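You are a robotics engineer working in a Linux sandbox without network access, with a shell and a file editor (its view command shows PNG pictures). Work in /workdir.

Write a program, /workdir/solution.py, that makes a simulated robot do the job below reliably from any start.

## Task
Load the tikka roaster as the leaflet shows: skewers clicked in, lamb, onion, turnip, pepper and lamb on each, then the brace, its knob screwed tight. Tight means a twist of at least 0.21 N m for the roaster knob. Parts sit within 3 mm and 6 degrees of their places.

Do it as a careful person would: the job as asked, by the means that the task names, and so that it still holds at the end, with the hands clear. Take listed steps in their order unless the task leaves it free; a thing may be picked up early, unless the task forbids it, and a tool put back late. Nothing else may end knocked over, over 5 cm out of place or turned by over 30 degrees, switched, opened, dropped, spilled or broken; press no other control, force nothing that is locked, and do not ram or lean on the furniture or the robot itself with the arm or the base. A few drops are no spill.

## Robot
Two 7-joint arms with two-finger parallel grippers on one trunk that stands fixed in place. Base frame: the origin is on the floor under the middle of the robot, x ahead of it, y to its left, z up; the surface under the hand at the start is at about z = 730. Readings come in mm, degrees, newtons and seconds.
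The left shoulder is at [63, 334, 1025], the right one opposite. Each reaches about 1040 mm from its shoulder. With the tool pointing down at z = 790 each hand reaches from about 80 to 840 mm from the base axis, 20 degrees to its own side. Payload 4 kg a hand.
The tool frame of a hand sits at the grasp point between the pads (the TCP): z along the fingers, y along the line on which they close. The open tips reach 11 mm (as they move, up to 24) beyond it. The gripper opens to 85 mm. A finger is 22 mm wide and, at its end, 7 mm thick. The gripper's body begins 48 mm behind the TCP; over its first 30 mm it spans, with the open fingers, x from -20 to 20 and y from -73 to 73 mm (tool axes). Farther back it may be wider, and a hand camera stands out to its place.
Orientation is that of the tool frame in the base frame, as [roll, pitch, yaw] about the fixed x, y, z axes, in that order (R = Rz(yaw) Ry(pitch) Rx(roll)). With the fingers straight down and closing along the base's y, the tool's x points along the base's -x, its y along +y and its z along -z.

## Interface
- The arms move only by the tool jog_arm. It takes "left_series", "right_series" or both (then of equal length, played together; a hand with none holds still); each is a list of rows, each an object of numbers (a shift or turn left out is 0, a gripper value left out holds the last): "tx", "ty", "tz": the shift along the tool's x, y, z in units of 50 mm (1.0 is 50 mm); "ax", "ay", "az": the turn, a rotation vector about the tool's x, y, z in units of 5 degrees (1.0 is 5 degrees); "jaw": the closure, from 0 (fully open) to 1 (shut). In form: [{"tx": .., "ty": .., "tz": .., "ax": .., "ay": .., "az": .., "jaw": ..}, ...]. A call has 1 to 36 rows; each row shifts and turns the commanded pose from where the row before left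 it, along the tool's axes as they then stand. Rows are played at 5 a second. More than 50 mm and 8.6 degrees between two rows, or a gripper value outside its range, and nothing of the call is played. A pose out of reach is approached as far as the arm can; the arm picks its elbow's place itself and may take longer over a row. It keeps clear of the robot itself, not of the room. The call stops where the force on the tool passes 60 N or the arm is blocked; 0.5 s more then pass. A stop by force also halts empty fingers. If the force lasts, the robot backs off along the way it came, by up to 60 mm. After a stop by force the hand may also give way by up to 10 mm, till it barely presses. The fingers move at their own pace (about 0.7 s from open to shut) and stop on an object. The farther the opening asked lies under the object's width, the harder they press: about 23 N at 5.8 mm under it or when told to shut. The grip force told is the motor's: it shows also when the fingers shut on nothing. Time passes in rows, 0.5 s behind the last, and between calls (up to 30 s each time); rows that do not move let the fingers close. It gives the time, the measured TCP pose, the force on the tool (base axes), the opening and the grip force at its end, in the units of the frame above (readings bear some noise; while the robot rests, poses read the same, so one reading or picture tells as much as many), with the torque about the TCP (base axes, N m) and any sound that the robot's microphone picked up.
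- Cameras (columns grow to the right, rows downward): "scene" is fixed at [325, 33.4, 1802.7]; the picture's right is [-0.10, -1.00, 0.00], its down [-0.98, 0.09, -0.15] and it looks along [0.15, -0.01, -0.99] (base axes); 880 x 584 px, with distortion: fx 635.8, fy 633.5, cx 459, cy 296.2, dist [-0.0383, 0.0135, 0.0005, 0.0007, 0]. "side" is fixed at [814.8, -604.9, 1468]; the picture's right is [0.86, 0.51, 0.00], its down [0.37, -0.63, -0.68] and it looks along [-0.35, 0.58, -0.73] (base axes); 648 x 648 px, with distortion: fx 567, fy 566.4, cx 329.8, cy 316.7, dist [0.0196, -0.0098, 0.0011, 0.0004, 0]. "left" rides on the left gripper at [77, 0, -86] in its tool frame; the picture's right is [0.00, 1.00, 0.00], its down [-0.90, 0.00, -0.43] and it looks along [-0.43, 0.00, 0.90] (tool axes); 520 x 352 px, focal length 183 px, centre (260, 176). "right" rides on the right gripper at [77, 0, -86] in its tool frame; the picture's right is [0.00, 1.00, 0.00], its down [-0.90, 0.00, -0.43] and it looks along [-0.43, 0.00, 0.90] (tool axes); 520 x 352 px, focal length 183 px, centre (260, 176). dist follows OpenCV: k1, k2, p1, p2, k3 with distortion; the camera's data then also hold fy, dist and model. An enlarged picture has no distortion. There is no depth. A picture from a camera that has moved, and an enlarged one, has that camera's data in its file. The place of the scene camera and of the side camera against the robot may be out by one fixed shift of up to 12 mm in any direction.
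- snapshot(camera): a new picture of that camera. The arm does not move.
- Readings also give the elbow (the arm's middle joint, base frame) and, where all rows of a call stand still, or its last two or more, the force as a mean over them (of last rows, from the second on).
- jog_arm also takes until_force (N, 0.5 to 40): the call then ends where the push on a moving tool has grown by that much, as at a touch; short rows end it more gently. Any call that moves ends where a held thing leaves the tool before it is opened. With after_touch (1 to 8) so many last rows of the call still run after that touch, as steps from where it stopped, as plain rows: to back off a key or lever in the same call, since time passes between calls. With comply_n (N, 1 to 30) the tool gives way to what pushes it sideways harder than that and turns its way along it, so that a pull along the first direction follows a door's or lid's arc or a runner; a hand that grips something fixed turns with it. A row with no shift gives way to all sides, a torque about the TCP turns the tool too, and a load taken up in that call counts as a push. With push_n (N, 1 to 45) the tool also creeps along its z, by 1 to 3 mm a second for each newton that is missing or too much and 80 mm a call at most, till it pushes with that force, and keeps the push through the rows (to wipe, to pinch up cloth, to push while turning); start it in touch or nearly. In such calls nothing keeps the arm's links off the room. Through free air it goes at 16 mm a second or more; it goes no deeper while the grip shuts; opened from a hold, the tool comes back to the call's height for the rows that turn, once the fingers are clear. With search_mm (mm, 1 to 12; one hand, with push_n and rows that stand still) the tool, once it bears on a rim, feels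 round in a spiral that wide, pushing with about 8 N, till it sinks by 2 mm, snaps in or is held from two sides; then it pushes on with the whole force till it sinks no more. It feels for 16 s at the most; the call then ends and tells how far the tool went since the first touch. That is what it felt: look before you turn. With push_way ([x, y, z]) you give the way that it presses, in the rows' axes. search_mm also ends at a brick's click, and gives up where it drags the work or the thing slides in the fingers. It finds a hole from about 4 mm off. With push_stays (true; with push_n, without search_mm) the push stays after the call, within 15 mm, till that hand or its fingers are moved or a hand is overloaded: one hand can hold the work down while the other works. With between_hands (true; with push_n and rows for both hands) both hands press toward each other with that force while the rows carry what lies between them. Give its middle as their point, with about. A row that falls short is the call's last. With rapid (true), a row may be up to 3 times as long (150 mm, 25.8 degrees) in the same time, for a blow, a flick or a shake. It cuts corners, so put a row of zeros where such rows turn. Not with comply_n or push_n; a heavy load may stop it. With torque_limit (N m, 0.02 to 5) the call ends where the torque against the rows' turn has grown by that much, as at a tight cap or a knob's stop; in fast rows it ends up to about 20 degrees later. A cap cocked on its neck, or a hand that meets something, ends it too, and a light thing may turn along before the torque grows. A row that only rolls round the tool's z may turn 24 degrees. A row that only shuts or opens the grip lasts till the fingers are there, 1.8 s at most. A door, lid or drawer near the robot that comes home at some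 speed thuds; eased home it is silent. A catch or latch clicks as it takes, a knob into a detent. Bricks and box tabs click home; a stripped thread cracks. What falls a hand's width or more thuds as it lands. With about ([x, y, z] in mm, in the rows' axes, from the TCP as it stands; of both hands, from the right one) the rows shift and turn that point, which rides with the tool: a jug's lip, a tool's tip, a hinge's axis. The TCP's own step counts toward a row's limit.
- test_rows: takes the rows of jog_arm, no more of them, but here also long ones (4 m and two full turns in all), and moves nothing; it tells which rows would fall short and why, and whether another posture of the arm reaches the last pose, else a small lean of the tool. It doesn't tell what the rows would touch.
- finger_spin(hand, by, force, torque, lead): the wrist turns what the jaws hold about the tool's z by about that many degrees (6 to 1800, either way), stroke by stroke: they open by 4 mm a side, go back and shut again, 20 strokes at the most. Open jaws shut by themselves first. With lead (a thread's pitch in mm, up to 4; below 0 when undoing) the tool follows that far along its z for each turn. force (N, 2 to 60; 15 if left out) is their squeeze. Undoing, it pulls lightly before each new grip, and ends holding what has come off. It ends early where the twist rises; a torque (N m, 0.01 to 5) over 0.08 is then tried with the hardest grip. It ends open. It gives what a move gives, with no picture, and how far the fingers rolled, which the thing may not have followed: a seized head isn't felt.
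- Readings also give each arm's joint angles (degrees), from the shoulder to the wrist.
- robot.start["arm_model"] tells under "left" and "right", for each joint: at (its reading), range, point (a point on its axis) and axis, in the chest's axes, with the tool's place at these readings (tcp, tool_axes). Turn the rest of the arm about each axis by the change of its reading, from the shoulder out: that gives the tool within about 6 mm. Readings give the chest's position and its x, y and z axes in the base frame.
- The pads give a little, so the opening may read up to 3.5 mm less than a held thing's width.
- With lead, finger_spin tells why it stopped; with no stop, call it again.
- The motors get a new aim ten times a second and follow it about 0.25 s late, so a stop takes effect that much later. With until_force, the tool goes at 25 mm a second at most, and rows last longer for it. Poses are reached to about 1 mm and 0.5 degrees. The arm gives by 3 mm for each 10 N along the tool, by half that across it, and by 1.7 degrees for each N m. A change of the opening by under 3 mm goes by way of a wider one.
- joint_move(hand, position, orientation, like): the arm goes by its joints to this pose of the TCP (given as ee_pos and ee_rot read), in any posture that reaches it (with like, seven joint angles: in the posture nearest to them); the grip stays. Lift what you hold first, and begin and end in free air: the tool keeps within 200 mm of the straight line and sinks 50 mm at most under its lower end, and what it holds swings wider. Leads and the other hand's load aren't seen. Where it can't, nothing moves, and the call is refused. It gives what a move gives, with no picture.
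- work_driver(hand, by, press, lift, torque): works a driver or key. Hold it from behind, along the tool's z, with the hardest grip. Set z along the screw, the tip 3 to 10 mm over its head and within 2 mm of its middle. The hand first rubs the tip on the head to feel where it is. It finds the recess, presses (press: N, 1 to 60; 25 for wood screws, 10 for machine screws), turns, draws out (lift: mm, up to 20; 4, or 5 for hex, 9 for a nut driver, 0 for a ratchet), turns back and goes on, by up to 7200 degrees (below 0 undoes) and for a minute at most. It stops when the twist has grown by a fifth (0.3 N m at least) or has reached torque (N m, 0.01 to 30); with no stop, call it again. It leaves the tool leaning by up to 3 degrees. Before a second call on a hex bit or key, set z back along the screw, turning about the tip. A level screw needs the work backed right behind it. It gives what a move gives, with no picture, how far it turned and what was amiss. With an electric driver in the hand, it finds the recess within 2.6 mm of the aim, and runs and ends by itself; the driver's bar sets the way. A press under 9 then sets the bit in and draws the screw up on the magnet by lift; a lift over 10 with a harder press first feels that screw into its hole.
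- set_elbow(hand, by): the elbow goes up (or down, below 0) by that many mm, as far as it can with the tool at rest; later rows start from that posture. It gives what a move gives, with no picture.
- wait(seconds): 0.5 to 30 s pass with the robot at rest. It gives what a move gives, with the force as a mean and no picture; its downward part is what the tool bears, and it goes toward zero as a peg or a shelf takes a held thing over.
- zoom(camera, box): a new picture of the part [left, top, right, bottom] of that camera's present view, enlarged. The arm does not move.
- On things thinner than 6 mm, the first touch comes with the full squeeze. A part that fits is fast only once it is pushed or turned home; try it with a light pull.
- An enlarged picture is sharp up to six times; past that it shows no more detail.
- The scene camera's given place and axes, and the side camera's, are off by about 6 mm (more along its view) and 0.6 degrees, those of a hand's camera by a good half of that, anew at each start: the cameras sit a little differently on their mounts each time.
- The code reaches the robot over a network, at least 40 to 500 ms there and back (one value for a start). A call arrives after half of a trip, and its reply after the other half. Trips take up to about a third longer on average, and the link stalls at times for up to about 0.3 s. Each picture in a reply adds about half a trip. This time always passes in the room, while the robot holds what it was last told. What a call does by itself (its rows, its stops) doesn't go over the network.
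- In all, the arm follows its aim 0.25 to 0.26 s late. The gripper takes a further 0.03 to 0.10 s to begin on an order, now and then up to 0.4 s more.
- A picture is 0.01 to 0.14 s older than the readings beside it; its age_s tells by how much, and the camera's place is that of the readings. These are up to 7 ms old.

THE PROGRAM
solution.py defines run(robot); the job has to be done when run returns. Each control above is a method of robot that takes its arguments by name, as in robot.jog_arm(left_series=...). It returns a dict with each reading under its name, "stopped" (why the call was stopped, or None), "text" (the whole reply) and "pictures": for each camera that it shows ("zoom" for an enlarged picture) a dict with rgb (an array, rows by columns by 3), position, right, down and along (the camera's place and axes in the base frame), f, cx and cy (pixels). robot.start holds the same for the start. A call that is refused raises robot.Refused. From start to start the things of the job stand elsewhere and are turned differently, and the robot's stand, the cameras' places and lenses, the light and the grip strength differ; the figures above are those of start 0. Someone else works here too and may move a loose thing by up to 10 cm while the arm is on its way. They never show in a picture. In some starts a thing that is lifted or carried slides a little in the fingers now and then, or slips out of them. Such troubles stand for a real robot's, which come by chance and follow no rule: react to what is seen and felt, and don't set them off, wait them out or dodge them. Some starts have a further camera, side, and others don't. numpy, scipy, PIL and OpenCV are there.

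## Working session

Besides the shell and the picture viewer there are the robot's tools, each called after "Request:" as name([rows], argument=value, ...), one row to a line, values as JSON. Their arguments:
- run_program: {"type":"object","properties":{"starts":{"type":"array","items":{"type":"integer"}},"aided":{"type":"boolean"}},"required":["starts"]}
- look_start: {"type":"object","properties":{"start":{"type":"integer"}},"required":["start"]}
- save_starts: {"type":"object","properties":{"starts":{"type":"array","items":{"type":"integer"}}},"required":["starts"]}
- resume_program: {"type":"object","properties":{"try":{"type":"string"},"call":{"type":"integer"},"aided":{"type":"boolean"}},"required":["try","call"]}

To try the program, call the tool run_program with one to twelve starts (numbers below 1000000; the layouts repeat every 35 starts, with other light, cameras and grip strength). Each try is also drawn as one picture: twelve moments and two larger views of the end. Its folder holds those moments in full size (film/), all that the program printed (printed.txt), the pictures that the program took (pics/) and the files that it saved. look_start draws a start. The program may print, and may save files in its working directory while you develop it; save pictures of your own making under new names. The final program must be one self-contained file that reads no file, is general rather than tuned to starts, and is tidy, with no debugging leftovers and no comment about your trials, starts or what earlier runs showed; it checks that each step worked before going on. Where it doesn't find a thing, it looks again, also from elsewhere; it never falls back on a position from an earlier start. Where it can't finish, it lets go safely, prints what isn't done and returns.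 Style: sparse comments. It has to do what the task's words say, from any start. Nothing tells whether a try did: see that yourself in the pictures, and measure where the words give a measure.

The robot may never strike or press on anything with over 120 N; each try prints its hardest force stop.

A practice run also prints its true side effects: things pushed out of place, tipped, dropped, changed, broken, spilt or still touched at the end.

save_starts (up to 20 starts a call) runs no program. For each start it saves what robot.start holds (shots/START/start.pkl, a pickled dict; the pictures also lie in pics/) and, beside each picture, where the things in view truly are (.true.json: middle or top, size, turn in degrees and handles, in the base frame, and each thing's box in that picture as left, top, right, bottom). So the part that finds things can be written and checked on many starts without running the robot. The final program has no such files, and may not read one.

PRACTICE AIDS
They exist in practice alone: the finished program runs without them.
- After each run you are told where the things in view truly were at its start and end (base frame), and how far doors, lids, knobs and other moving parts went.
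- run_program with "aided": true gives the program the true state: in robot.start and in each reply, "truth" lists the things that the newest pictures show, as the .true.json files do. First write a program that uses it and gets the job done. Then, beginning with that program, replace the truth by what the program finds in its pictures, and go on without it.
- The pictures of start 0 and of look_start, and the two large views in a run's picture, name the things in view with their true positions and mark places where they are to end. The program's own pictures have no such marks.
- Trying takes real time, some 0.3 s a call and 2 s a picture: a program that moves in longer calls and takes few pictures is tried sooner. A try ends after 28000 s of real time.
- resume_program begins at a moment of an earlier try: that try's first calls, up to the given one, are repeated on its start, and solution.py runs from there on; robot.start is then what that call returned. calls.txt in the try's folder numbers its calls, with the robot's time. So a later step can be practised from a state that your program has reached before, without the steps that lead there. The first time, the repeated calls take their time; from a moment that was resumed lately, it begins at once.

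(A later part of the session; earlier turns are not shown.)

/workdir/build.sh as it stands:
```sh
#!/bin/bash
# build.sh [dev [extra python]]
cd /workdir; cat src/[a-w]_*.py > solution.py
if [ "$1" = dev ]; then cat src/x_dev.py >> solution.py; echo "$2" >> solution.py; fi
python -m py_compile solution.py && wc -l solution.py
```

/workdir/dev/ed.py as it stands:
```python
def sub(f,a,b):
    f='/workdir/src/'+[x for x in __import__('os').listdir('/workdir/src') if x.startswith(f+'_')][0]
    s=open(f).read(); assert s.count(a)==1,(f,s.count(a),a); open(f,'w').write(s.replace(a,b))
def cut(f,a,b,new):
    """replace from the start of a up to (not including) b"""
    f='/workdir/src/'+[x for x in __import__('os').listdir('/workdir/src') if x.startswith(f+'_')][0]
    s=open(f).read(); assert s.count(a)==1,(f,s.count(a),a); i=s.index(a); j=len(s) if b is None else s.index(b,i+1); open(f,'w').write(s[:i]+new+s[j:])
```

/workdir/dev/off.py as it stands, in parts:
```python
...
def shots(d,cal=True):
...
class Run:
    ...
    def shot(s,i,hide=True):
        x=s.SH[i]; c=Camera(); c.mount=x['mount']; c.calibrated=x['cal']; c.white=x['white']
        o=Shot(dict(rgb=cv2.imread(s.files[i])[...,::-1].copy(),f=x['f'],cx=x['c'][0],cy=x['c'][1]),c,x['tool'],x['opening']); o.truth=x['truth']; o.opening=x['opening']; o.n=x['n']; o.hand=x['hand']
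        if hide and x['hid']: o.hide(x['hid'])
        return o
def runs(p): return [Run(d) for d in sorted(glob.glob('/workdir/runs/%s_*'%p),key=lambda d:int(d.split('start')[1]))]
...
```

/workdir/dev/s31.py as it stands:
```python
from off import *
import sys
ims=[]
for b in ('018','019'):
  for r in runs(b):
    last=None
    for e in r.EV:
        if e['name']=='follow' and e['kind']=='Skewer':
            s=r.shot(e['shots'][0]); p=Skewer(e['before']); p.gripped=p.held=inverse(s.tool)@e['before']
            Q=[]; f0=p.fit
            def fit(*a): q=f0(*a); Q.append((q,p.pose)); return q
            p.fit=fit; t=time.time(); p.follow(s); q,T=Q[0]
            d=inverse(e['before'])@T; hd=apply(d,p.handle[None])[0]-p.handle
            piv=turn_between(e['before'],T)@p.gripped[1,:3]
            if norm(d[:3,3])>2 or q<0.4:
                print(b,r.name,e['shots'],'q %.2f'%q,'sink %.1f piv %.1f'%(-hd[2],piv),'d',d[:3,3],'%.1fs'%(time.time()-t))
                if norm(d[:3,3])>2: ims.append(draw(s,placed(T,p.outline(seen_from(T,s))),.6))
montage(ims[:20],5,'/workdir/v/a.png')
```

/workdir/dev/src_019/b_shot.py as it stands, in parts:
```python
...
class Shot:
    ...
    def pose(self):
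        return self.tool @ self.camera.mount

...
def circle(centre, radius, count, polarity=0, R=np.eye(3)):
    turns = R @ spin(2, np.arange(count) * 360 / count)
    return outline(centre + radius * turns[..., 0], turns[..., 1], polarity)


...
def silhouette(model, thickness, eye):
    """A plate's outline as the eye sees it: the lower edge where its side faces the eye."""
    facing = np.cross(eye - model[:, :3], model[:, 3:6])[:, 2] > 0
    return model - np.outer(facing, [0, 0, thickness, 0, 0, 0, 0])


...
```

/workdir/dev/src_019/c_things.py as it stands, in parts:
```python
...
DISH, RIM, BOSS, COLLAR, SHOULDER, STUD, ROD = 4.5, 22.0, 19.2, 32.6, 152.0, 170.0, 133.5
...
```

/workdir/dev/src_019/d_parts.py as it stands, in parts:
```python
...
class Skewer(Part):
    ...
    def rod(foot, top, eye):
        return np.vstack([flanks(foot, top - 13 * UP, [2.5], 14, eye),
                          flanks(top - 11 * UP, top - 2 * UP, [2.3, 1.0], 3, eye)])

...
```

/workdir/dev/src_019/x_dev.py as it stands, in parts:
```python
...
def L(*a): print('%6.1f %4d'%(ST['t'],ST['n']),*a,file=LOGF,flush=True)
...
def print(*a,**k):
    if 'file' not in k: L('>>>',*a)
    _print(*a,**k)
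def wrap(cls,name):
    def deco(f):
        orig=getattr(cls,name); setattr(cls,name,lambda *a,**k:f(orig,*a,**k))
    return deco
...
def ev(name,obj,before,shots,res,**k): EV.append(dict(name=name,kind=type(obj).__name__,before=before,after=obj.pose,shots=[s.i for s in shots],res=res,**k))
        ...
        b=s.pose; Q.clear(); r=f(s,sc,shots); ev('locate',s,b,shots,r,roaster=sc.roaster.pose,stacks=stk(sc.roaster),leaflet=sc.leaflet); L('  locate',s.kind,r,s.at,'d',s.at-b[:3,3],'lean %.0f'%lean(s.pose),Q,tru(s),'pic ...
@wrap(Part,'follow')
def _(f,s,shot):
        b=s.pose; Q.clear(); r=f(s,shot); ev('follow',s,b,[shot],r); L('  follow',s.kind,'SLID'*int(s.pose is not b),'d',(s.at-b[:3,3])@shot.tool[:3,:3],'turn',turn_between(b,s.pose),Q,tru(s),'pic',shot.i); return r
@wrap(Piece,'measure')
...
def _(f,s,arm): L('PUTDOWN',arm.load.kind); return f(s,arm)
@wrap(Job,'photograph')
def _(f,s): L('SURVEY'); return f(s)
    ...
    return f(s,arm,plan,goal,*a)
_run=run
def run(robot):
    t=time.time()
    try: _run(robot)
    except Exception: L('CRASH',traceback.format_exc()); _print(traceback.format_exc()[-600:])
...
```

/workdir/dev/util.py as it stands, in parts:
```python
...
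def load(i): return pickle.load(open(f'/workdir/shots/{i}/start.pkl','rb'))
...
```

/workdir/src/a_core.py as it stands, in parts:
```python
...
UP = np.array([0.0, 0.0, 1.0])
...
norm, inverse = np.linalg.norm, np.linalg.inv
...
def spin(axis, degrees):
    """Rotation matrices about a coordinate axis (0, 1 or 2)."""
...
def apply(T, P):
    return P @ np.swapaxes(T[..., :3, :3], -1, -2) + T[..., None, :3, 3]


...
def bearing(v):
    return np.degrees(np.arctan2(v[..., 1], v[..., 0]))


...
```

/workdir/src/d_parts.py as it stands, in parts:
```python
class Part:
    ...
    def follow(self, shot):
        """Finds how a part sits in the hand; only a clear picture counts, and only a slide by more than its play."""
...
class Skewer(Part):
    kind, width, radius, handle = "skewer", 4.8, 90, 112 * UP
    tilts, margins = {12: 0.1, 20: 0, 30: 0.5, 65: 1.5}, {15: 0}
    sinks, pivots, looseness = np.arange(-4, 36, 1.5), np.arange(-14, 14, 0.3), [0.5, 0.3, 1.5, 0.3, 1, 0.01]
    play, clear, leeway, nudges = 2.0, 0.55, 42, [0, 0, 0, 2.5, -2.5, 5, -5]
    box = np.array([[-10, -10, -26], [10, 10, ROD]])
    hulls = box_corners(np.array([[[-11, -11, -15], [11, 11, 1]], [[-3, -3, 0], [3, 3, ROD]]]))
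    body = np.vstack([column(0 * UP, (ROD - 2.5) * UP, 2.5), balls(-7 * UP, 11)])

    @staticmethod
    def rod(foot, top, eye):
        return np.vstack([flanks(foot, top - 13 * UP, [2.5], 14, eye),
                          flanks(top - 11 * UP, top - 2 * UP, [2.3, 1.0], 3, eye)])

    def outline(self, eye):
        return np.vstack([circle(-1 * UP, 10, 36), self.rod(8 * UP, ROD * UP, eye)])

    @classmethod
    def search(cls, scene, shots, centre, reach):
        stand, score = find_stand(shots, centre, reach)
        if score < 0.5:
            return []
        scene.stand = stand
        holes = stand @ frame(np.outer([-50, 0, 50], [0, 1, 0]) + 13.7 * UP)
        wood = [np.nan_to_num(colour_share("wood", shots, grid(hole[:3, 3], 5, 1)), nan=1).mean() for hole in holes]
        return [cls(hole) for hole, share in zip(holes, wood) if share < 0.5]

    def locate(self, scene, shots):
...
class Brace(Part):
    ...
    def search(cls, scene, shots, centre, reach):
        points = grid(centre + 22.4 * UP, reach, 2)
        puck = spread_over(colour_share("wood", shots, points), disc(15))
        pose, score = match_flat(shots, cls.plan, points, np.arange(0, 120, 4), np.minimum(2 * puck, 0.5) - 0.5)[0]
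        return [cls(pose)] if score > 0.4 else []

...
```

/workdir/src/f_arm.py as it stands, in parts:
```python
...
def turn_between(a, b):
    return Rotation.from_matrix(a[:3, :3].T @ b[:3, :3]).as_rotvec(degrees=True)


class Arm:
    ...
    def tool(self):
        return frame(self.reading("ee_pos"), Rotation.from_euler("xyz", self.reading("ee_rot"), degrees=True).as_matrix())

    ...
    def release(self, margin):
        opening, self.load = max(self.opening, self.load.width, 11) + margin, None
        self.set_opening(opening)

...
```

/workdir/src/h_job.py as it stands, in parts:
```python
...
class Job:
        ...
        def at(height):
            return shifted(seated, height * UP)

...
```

View /workdir/v/a.png

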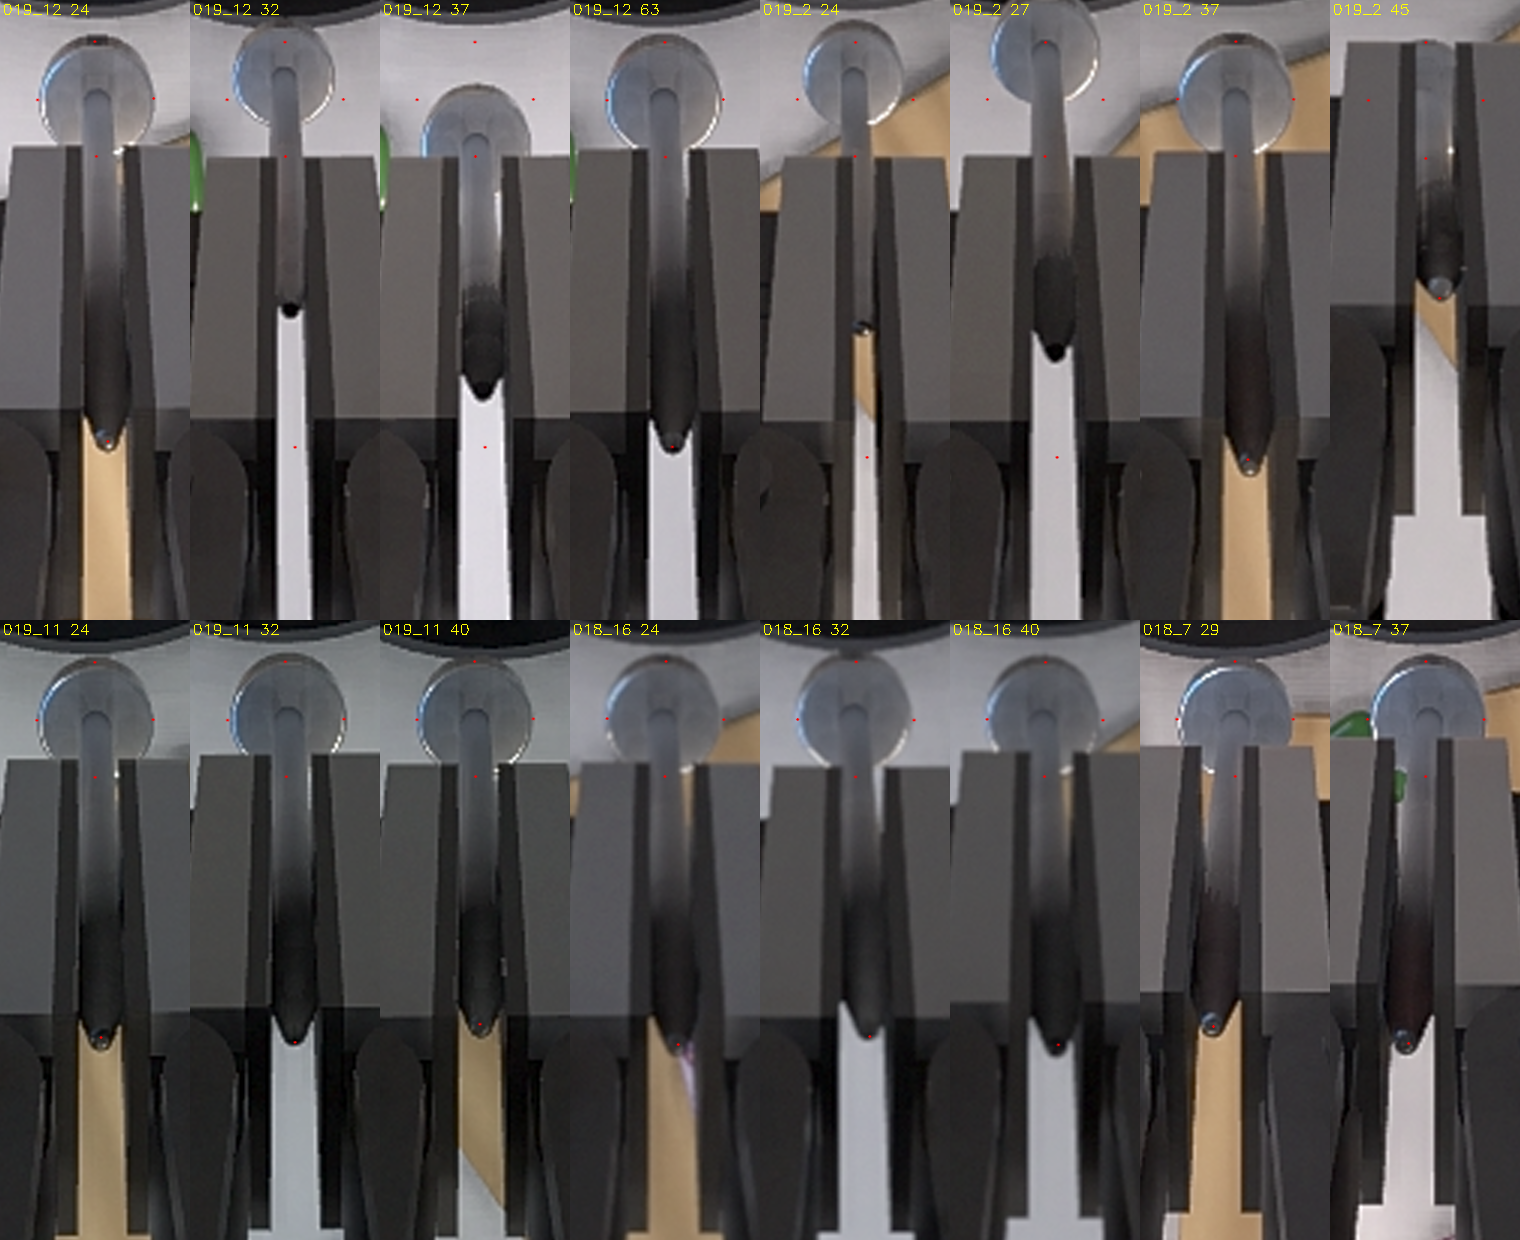

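```bash
cd /workdir/dev; cat > e3.py <<'E'
from ed import *
sub('d','''        return np.vstack([circle(-1 * UP, 10, 36), self.rod(8 * UP, ROD * UP, eye)])
''','''        """In the hand it is seen nearly end on, and only its dark tip tells how far it has sunk."""
        lines = [circle(-1 * UP, 9.8, 36), self.rod(8 * UP, ROD * UP, eye)]
        if self.held is not None:
            lines.append(circle(ROD * UP, 1.1, 120, 1, spin(2, bearing(eye) - 45))[:30])
        return np.vstack(lines)
''')
sub('d','np.arange(-4, 36, 1.5), np.arange(-14, 14, 0.3)','np.arange(-4, 50, 1.0), np.arange(-14, 14, 0.4)')
sub('f','''        opening, self.load = max(self.opening, self.load.width, 11) + margin, None
''','''        opening = max(self.opening, self.load.width, 11) + margin
        self.load.held = self.load = None
''')
E
python e3.py; python s31.py
```

```text
018 1 [24] q 0.60 sink 30.4 piv -0.6 d [ -1.74   0.55 -30.36] 0.6s
018 1 [32] q 0.64 sink 31.6 piv -0.7 d [ -1.96  -0.22 -31.6 ] 0.2s
018 1 [40] q 0.73 sink 30.4 piv -0.9 d [ -1.93  -0.16 -30.42] 0.2s
018 3 [24] q 0.58 sink 31.9 piv -1.6 d [ -4.1   -0.11 -31.87] 0.1s
018 3 [32] q 0.70 sink 31.1 piv -1.0 d [ -2.27  -0.41 -31.13] 0.2s
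018 3 [40] q 0.64 sink 30.6 piv -1.0 d [ -2.68  -0.23 -30.58] 0.2s
018 7 [29] q 0.66 sink 27.5 piv -1.5 d [ -3.7   -0.08 -27.46] 0.2s
018 7 [37] q 0.62 sink 29.0 piv -0.7 d [ -2.07  -0.44 -28.97] 0.2s
018 7 [45] q 0.73 sink 29.9 piv -0.5 d [ -1.47   0.24 -29.85] 0.2s
018 8 [24] q 0.79 sink 27.7 piv -0.9 d [ -2.22   0.31 -27.69] 0.3s
018 8 [32] q 0.72 sink 35.6 piv -1.1 d [ -2.68   0.08 -35.57] 0.2s
018 8 [40] q 0.66 sink 27.5 piv -1.3 d [ -3.22   0.27 -27.5 ] 0.2s
018 10 [24] q 0.58 sink 28.8 piv -0.6 d [ -1.71  -0.11 -28.75] 0.2s
018 10 [32] q 0.70 sink 30.5 piv -0.3 d [ -1.08   0.04 -30.53] 0.5s
018 10 [40] q 0.71 sink 30.2 piv 7.8 d [ 18.87   0.13 -29.21] 0.1s
018 16 [24] q 0.68 sink 30.6 piv -0.9 d [ -2.56   0.2  -30.63] 0.1s
018 16 [32] q 0.51 sink 33.4 piv -1.6 d [ -3.78   0.05 -33.33] 0.1s
018 16 [40] q 0.76 sink 29.2 piv -1.1 d [ -2.47   0.16 -29.13] 0.1s
018 18 [24] q 0.61 sink 40.4 piv -1.5 d [ -3.67  -0.27 -40.32] 0.1s
018 18 [32] q 0.70 sink 41.9 piv -1.3 d [ -3.66  -0.2  -41.91] 0.1s
018 18 [40] q 0.76 sink 38.2 piv -1.5 d [ -3.84  -0.19 -38.17] 0.1s
018 21 [29] q 0.55 sink 32.1 piv -1.1 d [ -2.78   0.22 -32.07] 0.2s
018 21 [37] q 0.67 sink 24.9 piv -0.8 d [ -2.     0.49 -24.94] 0.1s
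018 21 [45] q 0.58 sink 31.2 piv -1.2 d [ -2.89   0.13 -31.15] 0.1s
018 24 [24] q 0.80 sink 28.1 piv -0.8 d [ -1.89   0.27 -28.06] 0.1s
018 24 [32] q 0.71 sink 30.8 piv -0.9 d [ -2.24  -0.09 -30.75] 0.1s
018 24 [40] q 0.47 sink 29.8 piv -0.0 d [ -0.33  -0.08 -29.76] 0.2s
018 25 [24] q 0.74 sink 29.9 piv -1.1 d [ -2.87  -0.17 -29.9 ] 0.1s
018 25 [32] q 0.53 sink 30.8 piv -0.8 d [ -1.94   0.12 -30.81] 0.1s
018 25 [40] q 0.69 sink 27.5 piv -0.9 d [ -2.51  -0.13 -27.51] 0.1s
018 26 [24] q 0.24 sink 30.3 piv -1.0 d [ -2.31  -0.02 -30.25] 0.2s
018 26 [32] q 0.74 sink 27.9 piv -1.3 d [ -3.21  -0.39 -27.89] 0.2s
018 26 [40] q 0.44 sink 29.5 piv -0.8 d [ -1.54  -0.29 -29.44] 0.2s
018 29 [24] q 0.60 sink 29.7 piv -1.3 d [ -3.25  -0.2  -29.64] 0.2s
018 29 [32] q 0.69 sink 30.8 piv -1.7 d [ -4.19  -0.03 -30.78] 0.3s
018 29 [40] q 0.59 sink 27.5 piv -0.7 d [ -1.96   0.07 -27.54] 0.2s
019 0 [24] q 0.65 sink 31.0 piv -0.8 d [ -2.27   0.1  -30.98] 0.4s
019 0 [32] q 0.64 sink 30.0 piv -0.7 d [ -2.36  -0.63 -29.98] 0.1s
019 0 [40] q 0.66 sink 30.0 piv -1.0 d [ -2.3    0.16 -30.02] 0.1s
019 2 [24] q 0.69 sink 25.1 piv 0.2 d [  0.48   0.24 -25.09] 0.1s
019 2 [27] q 0.75 sink 19.5 piv 3.3 d [  7.68  -0.1  -19.27] 0.1s
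019 2 [37] q 0.72 sink 36.8 piv -1.4 d [ -3.71  -0.19 -36.75] 0.1s
019 2 [45] q 0.56 sink 35.5 piv 6.7 d [ 17.12  -0.07 -34.7 ] 0.3s
019 4 [24] q 0.76 sink 30.2 piv -1.3 d [ -3.3    0.15 -30.14] 0.2s
019 4 [32] q 0.73 sink 26.1 piv -0.7 d [ -1.88   0.12 -26.09] 0.2s
019 4 [40] q 0.69 sink 27.8 piv -0.9 d [ -1.91   0.01 -27.79] 0.2s
019 5 [24] q 0.60 sink 32.8 piv -0.8 d [ -2.34  -0.15 -32.76] 0.2s
019 5 [32] q 0.60 sink 31.4 piv -0.9 d [ -2.56  -0.15 -31.41] 0.2s
019 5 [40] q 0.62 sink 27.7 piv -0.9 d [ -2.41  -0.04 -27.65] 0.2s
019 6 [24] q 0.60 sink 29.3 piv -1.4 d [ -3.5   -0.48 -29.21] 0.2s
019 6 [32] q 0.63 sink 30.5 piv -0.8 d [ -2.3    0.07 -30.46] 0.1s
019 6 [40] q 0.67 sink 36.4 piv -0.5 d [ -1.27   0.01 -36.42] 0.1s
019 11 [24] q 0.47 sink 27.0 piv -0.9 d [ -2.15  -0.22 -27.02] 0.1s
019 11 [32] q 0.78 sink 32.1 piv -0.9 d [ -2.12  -0.39 -32.09] 0.2s
019 11 [40] q 0.63 sink 26.6 piv -0.1 d [ -0.73   0.03 -26.58] 0.1s
019 12 [24] q 0.71 sink 30.7 piv -1.1 d [ -2.8   -0.32 -30.66] 0.1s
019 12 [32] q 0.72 sink 29.1 piv 0.2 d [  0.13   0.13 -29.08] 0.1s
019 12 [37] q 0.90 sink 36.9 piv -5.2 d [-13.49  -0.17 -36.44] 0.2s
019 12 [40] q 0.93 sink 37.3 piv -7.6 d [-19.94  -0.02 -36.31] 0.1s
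019 12 [43] q 0.93 sink 39.4 piv -8.3 d [-21.94  -0.03 -38.24] 0.2s
019 12 [46] q 0.92 sink 33.9 piv -13.8 d [-35.1   -0.03 -30.69] 0.2s
019 12 [49] q 0.92 sink 40.9 piv -12.6 d [-34.28  -0.07 -38.14] 0.2s
019 12 [63] q 0.73 sink 39.8 piv -1.3 d [ -3.6    0.11 -39.79] 0.2s
019 14 [24] q 0.62 sink 42.7 piv -0.9 d [ -2.85  -0.41 -42.64] 0.1s
019 14 [32] q 0.68 sink 27.4 piv -1.3 d [ -2.86   0.03 -27.34] 0.2s
019 14 [40] q 0.62 sink 28.9 piv -0.5 d [ -0.85  -0.3  -28.86] 0.2s
019 19 [24] q 0.79 sink 27.4 piv -1.0 d [ -2.42   0.22 -27.33] 0.1s
019 19 [32] q 0.77 sink 27.5 piv -1.1 d [ -2.51   0.38 -27.43] 0.1s
019 19 [40] q 0.54 sink 28.4 piv -1.8 d [ -4.08  -0.01 -28.32] 0.2s
019 22 [24] q 0.65 sink 29.6 piv -0.5 d [ -1.53  -0.14 -29.55] 0.1s
019 22 [32] q 0.75 sink 30.5 piv -1.2 d [ -2.52   0.32 -30.52] 0.2s
019 22 [40] q 0.64 sink 28.7 piv -1.0 d [ -2.    -0.38 -28.65] 0.2s
019 31 [29] q 0.69 sink 28.3 piv -0.2 d [ -0.34  -0.21 -28.34] 0.2s
019 31 [37] q 0.74 sink 28.3 piv 5.8 d [ 14.06   0.02 -27.7 ] 0.1s
019 31 [45] q 0.71 sink 32.2 piv -1.0 d [ -2.33  -0.32 -32.14] 0.2s
019 34 [29] q 0.66 sink 28.3 piv -0.9 d [ -2.42   0.13 -28.32] 0.2s
019 34 [37] q 0.57 sink 31.0 piv -1.1 d [ -2.87  -0.5  -30.96] 0.2s
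019 34 [45] q 0.77 sink 29.5 piv -1.0 d [ -2.09  -0.69 -29.5 ] 0.3s
```

```bash
cd /workdir/dev; cat > e4.py <<'E'
from ed import *
cut('d','        """In the hand it is seen nearly end on','    @classmethod\n    def search(cls, scene, shots, centre, reach):\n        stand','''        return np.vstack([circle(-1 * UP, 9.8, 36), self.rod(8 * UP, ROD * UP, eye)])

''')
sub('f','''        opening = max(self.opening, self.load.width, 11) + margin
        self.load.held = self.load = None
''','''        opening, self.load = max(self.opening, self.load.width, 11) + margin, None
''')
sub('d','''    sinks, pivots, looseness = np.arange(-4, 50, 1.0), np.arange(-14, 14, 0.4), [0.5, 0.3, 1.5, 0.3, 1, 0.01]
    play, clear, leeway, nudges = 2.0, 0.55, 42, [0, 0, 0, 2.5, -2.5, 5, -5]
''','''    pivots, looseness = np.arange(-14, 14, 0.25), [0.5, 0.3, 1.5, 0.3, 1, 0.01]
    play, clear, leeway, nudges = 3.0, 0.55, 42, [0, 0, 0, 2.5, -2.5, 5, -5]
''')
E
python e4.py; sed -i 's/if norm(d\[:3,3\])>2 or q<0.4:/if norm(d[:3,3])>2 or q<0.5:/' s31.py; python s31.py
```

```text
018 1 [24] q 0.57 sink -0.0 piv 1.0 d [2.06 0.33 0.02] 0.0s
018 1 [32] q 0.83 sink -0.0 piv 1.1 d [ 2.14 -0.1   0.03] 0.0s
018 7 [29] q 0.48 sink -0.1 piv -0.2 d [-0.46 -0.04  0.08] 0.0s
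018 8 [32] q 0.48 sink -0.1 piv 0.9 d [1.7  0.2  0.07] 0.0s
018 10 [32] q 0.27 sink 0.1 piv 1.8 d [ 3.59 -0.16 -0.02] 0.0s
018 10 [40] q 0.29 sink -0.0 piv 10.2 d [19.78  0.03  1.76] 0.0s
018 16 [32] q 0.44 sink -0.0 piv 1.9 d [3.64 0.14 0.08] 0.0s
018 24 [40] q 0.48 sink 0.0 piv 2.1 d [ 4.17 -0.09  0.04] 0.0s
018 26 [24] q 0.44 sink -0.0 piv 1.6 d [3.15 0.03 0.09] 0.0s
018 26 [32] q 0.45 sink -0.0 piv -0.0 d [-0.09  0.08  0.03] 0.0s
018 29 [24] q 0.46 sink -0.0 piv 1.8 d [ 3.51 -0.08  0.1 ] 0.0s
018 29 [32] q 0.45 sink -0.0 piv 1.9 d [3.63 0.04 0.07] 0.0s
019 2 [24] q 0.51 sink 0.0 piv 2.1 d [ 4.11 -0.23  0.05] 0.0s
019 2 [27] q 0.65 sink 0.1 piv 5.0 d [9.77 0.14 0.29] 0.0s
019 2 [45] q 0.12 sink -0.0 piv 10.6 d [20.53 -0.13  1.9 ] 0.0s
019 6 [24] q 0.36 sink -0.0 piv 1.8 d [ 3.54 -0.2   0.06] 0.0s
019 6 [40] q 0.63 sink 0.0 piv 1.1 d [2.08 0.03 0.01] 0.0s
019 11 [40] q 0.50 sink 0.0 piv 1.4 d [ 2.69 -0.08  0.02] 0.0s
019 12 [32] q 0.40 sink 0.1 piv 3.1 d [6.12 0.06 0.07] 0.0s
019 12 [37] q 0.80 sink 0.0 piv -3.7 d [-7.17 -0.02  0.19] 0.0s
019 12 [40] q 0.23 sink 0.1 piv 3.3 d [ 6.55 -0.05  0.13] 0.0s
019 12 [43] q 0.22 sink 0.1 piv 11.8 d [23.03 -0.02  2.26] 0.0s
019 12 [46] q 0.24 sink 0.1 piv 11.4 d [22.22 -0.05  2.09] 0.0s
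019 12 [49] q 0.22 sink 0.1 piv 11.6 d [22.5  -0.07  2.18] 0.0s
019 19 [40] q 0.41 sink 0.1 piv 1.7 d [ 3.32 -0.08 -0.06] 0.0s
019 31 [29] q 0.27 sink 0.0 piv 1.4 d [ 2.74 -0.02 -0.02] 0.0s
019 31 [37] q 0.39 sink -0.0 piv 8.9 d [17.3  -0.1   1.37] 0.0s
```

```bash
cd /workdir/dev; cat > s33.py <<'E'
from off import *
import sys
D=[]
for b in ('018','019'):
  for r in runs(b):
    for e in r.EV:
        if e['name']=='follow' and e['kind']=='Skewer': D.append((b+'_'+r.name,e['shots'][0],r.shot(e['shots'][0]),e['before']))
slid={('019_2',24),('019_2',27),('019_11',24)}|{('019_12',i) for i in (32,37,40,43,46,49)}
for name,f in dict(plain=lambda s,eye:np.vstack([circle(-1*UP,9.8,36),s.rod(8*UP,ROD*UP,eye)]),
   sil10=lambda s,eye:np.vstack([silhouette(circle(-1*UP,10,36),11.4,eye),s.rod(8*UP,ROD*UP,eye)]),
   sil98=lambda s,eye:np.vstack([silhouette(circle(-1*UP,9.8,36),11.4,eye),s.rod(8*UP,ROD*UP,eye)]),
   sil96=lambda s,eye:np.vstack([silhouette(circle(-1*UP,9.6,36),11.4,eye),s.rod(8*UP,ROD*UP,eye)])).items():
  Skewer.outline=f
  for sinks in ([0],np.arange(0,45,4)):
    Skewer.sinks=sinks; A=[]; B=[]
    for n,i,s,T0 in D:
        p=Skewer(T0); p.gripped=p.held=inverse(s.tool)@T0; Q=[]; f0=p.fit
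        def fit(*a): q=f0(*a); Q.append((q,p.pose)); return q
        p.fit=fit; p.follow(s); q,T=Q[0]; d=inverse(T0)@T; sink=-(apply(d,p.handle[None])[0]-p.handle)[2]
        (B if (n,i) in slid else A).append((q,d[0,3],sink))
    A=np.array(A); print(name,len(sinks),'q',np.percentile(A[:,0],[5,50]),'dx',np.percentile(A[:,1],[5,25,50,75,95]),'sink',np.percentile(A[:,2],[50,75,95]),'false',((A[:,0]>.55)&(abs(A[:,1])>3)).sum())
    print('    ',*['%.1f/%.0f/%.0f'%b for b in B])
E
python s33.py
```

```text
plain 1 q [0.32 0.69] dx [0.42 1.25 1.56 1.97 3.96] sink [0.01 0.04 0.09] false 0
     0.5/4/0 0.7/10/0 0.6/1/-0 0.4/6/0 0.8/-7/0 0.2/7/0 0.2/23/0 0.2/22/0 0.2/23/0
plain 12 q [0.39 0.67] dx [-2.95 -1.65 -0.05  0.96  1.62] sink [16.   27.77 35.99] false 1
     0.7/-0/24 0.7/9/4 0.5/-1/20 0.7/-0/32 0.8/-14/40 0.2/22/8 0.2/23/4 0.2/22/0 0.2/23/0
sil10 1 q [0.37 0.56] dx [-0.63 -0.17  0.33  3.22  7.62] sink [0.01 0.04 0.08] false 1
     0.3/6/-0 0.5/8/0 0.4/2/0 0.3/7/-0 0.8/-8/0 0.2/5/-0 0.2/5/0 0.3/22/0 0.2/23/0
sil10 12 q [0.38 0.68] dx [-5.08 -3.73 -2.78 -1.54 -0.07] sink [27.95 35.94 43.95] false 24
     0.9/-1/28 0.7/6/12 0.6/-4/36 0.8/-2/40 0.8/-15/40 0.2/3/16 0.2/23/4 0.3/22/0 0.2/23/0
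sil98 1 q [0.4  0.56] dx [-0.4   0.05  0.54  3.3   7.74] sink [-0.03  0.02  0.07] false 1
     0.5/2/0 0.6/8/0 0.5/-0/-0 0.4/7/-0 0.9/-8/0 0.2/5/-0 0.2/5/0 0.2/22/0 0.2/23/0
sil98 12 q [0.4  0.67] dx [-4.92 -3.19 -2.3  -1.27  1.54] sink [23.99 35.65 43.88] false 15
     0.9/-1/24 0.7/7/12 0.6/-3/32 0.8/-1/36 0.9/-14/36 0.2/3/16 0.2/25/4 0.2/22/0 0.2/23/0
sil96 1 q [0.35 0.68] dx [-0.2   0.25  0.61  2.7   6.41] sink [-0.03  0.01  0.06] false 1
     0.5/2/0 0.6/8/0 0.5/-0/-0 0.4/3/0 0.9/-8/0 0.2/5/-0 0.2/23/0 0.2/22/0 0.2/22/0
sil96 12 q [0.42 0.64] dx [-4.5  -2.73 -1.81 -0.45  1.84] sink [19.97 31.9  42.27] false 9
     1.0/0/20 0.7/8/4 0.6/-3/28 0.7/-1/32 0.8/-14/36 0.1/4/4 0.2/24/4 0.2/22/0 0.2/22/0
```

```bash
cd /workdir/dev; cat > e5.py <<'E'
from ed import *
sub('d','circle(-1 * UP, 9.8, 36)','circle(-1 * UP, 10, 36)')
sub('d','play, clear, leeway, nudges = 3.0, 0.55, 42','play, clear, leeway, nudges = 4.0, 0.55, 42')
sub('d','"skewer", 4.8, 90, 112 * UP','"skewer", 4.8, 90, 98 * UP')
sub('d','{12: 0.1, 20: 0, 30: 0.5, 65: 1.5}','{4: 0.15, 12: 0, 20: 0.1, 30: 0.6, 65: 1.5}')
sub('x','''@wrap(Part,'follow')
def _(f,s,shot):
        b=s.pose; Q.clear(); r=f(s,shot); ev('follow',s,b,[shot],r); L('  follow',s.kind,'SLID'*int(s.pose is not b),''','''@wrap(Part,'follow')
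def _(f,s,shot):
        b=shot.tool@s.gripped; Q.clear(); r=f(s,shot); ev('follow',s,b,[shot],r,handle=s.handle); L('  follow',s.kind,'SLID'*int(s.held is not s.gripped),''')
sub('x','''@wrap(Job,'photograph')''','''@wrap(Job,'let_go')
def _(f,s,arm): L('LETGO',arm.load.kind); return f(s,arm)
@wrap(Job,'tighten')
def _(f,s,arm):
    z=arm.tool[2,3]
    try: return f(s,arm)
    finally: L('  tighten',s.roaster.tight,'%.1f %.1f'%(z,arm.tool[2,3]))
@wrap(Scene,'find_roaster')
def _(f,s,shots):
    r=f(s,shots); L('FINDROASTER',r,s.roaster.at[:2],'%.0f'%bearing(s.roaster.pose[:3,0]),'pic',shots[0].i); return r
@wrap(Roaster,'find_turn')
def _(f,s,shots,slack,*m):
    b=s.pose; r=f(s,shots,slack,*m)
    if m and r: L('TURNED %.0f'%turn_between(b,s.pose)[2],'pic',shots[0].i)
    return r
@wrap(Job,'photograph')''')
sub('x','''    if m and r: L(''','''    if m and r: L(''')
sub('x','''_run=run
def run(robot):
    t=time.time()
''','''_init=Job.__init__
def _i(s,robot): _init(s,robot); s.troubles=s.troubles[:2]
Job.__init__=_i
_run=run
def run(robot):
    t=time.time()
''')
E
python e5.py; cd ..; ./build.sh dev "LAYERS[:]=[]; LIMIT=1100; DROPS.update(skewer=2,brace=1)"; cat dev/sum.py
```

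```text
2140 solution.py
import sys,glob,re
for d in sorted(glob.glob('/workdir/runs/%s_*'%sys.argv[1]),key=lambda d:int(d.split('start')[1])):
    L=open(d+'/log.txt').read().splitlines(); out=[]; last=None
    for l in L:
        m=None
        if '>>>' in l: m=l.split('>>>')[1].strip().replace('Trying again: ','').replace('the ','').replace('The ','')
        elif 'CRASH' in l: m='CRASH '+L[-3][:120]
        elif 'REFUSED' in l: m='REF'
        elif 'PUTDOWN' in l: m='PD'
        elif 'SURVEY' in l and not l.startswith('   0.0'): m='SURV'
        elif 'thud' in l: m='thud'
        if m:
            m=m[:60].rstrip('.')
            seen=[o for o in out[-4:] if o[1]==m]
            if seen: seen[0][2]+=1
            else: out.append([l.split()[0].split('.')[0],m,1])
    n=int(sys.argv[2]) if len(sys.argv)>2 else 14
    print(d.split('start')[1],'['+L[-1].split()[0]+']:','; '.join('%s %s%s'%(t,m,' x%d'%c if c>1 else '') for t,m,c in (out if len(out)<=n else out[:n-3]+[['','...',1]]+out[-3:])))
```

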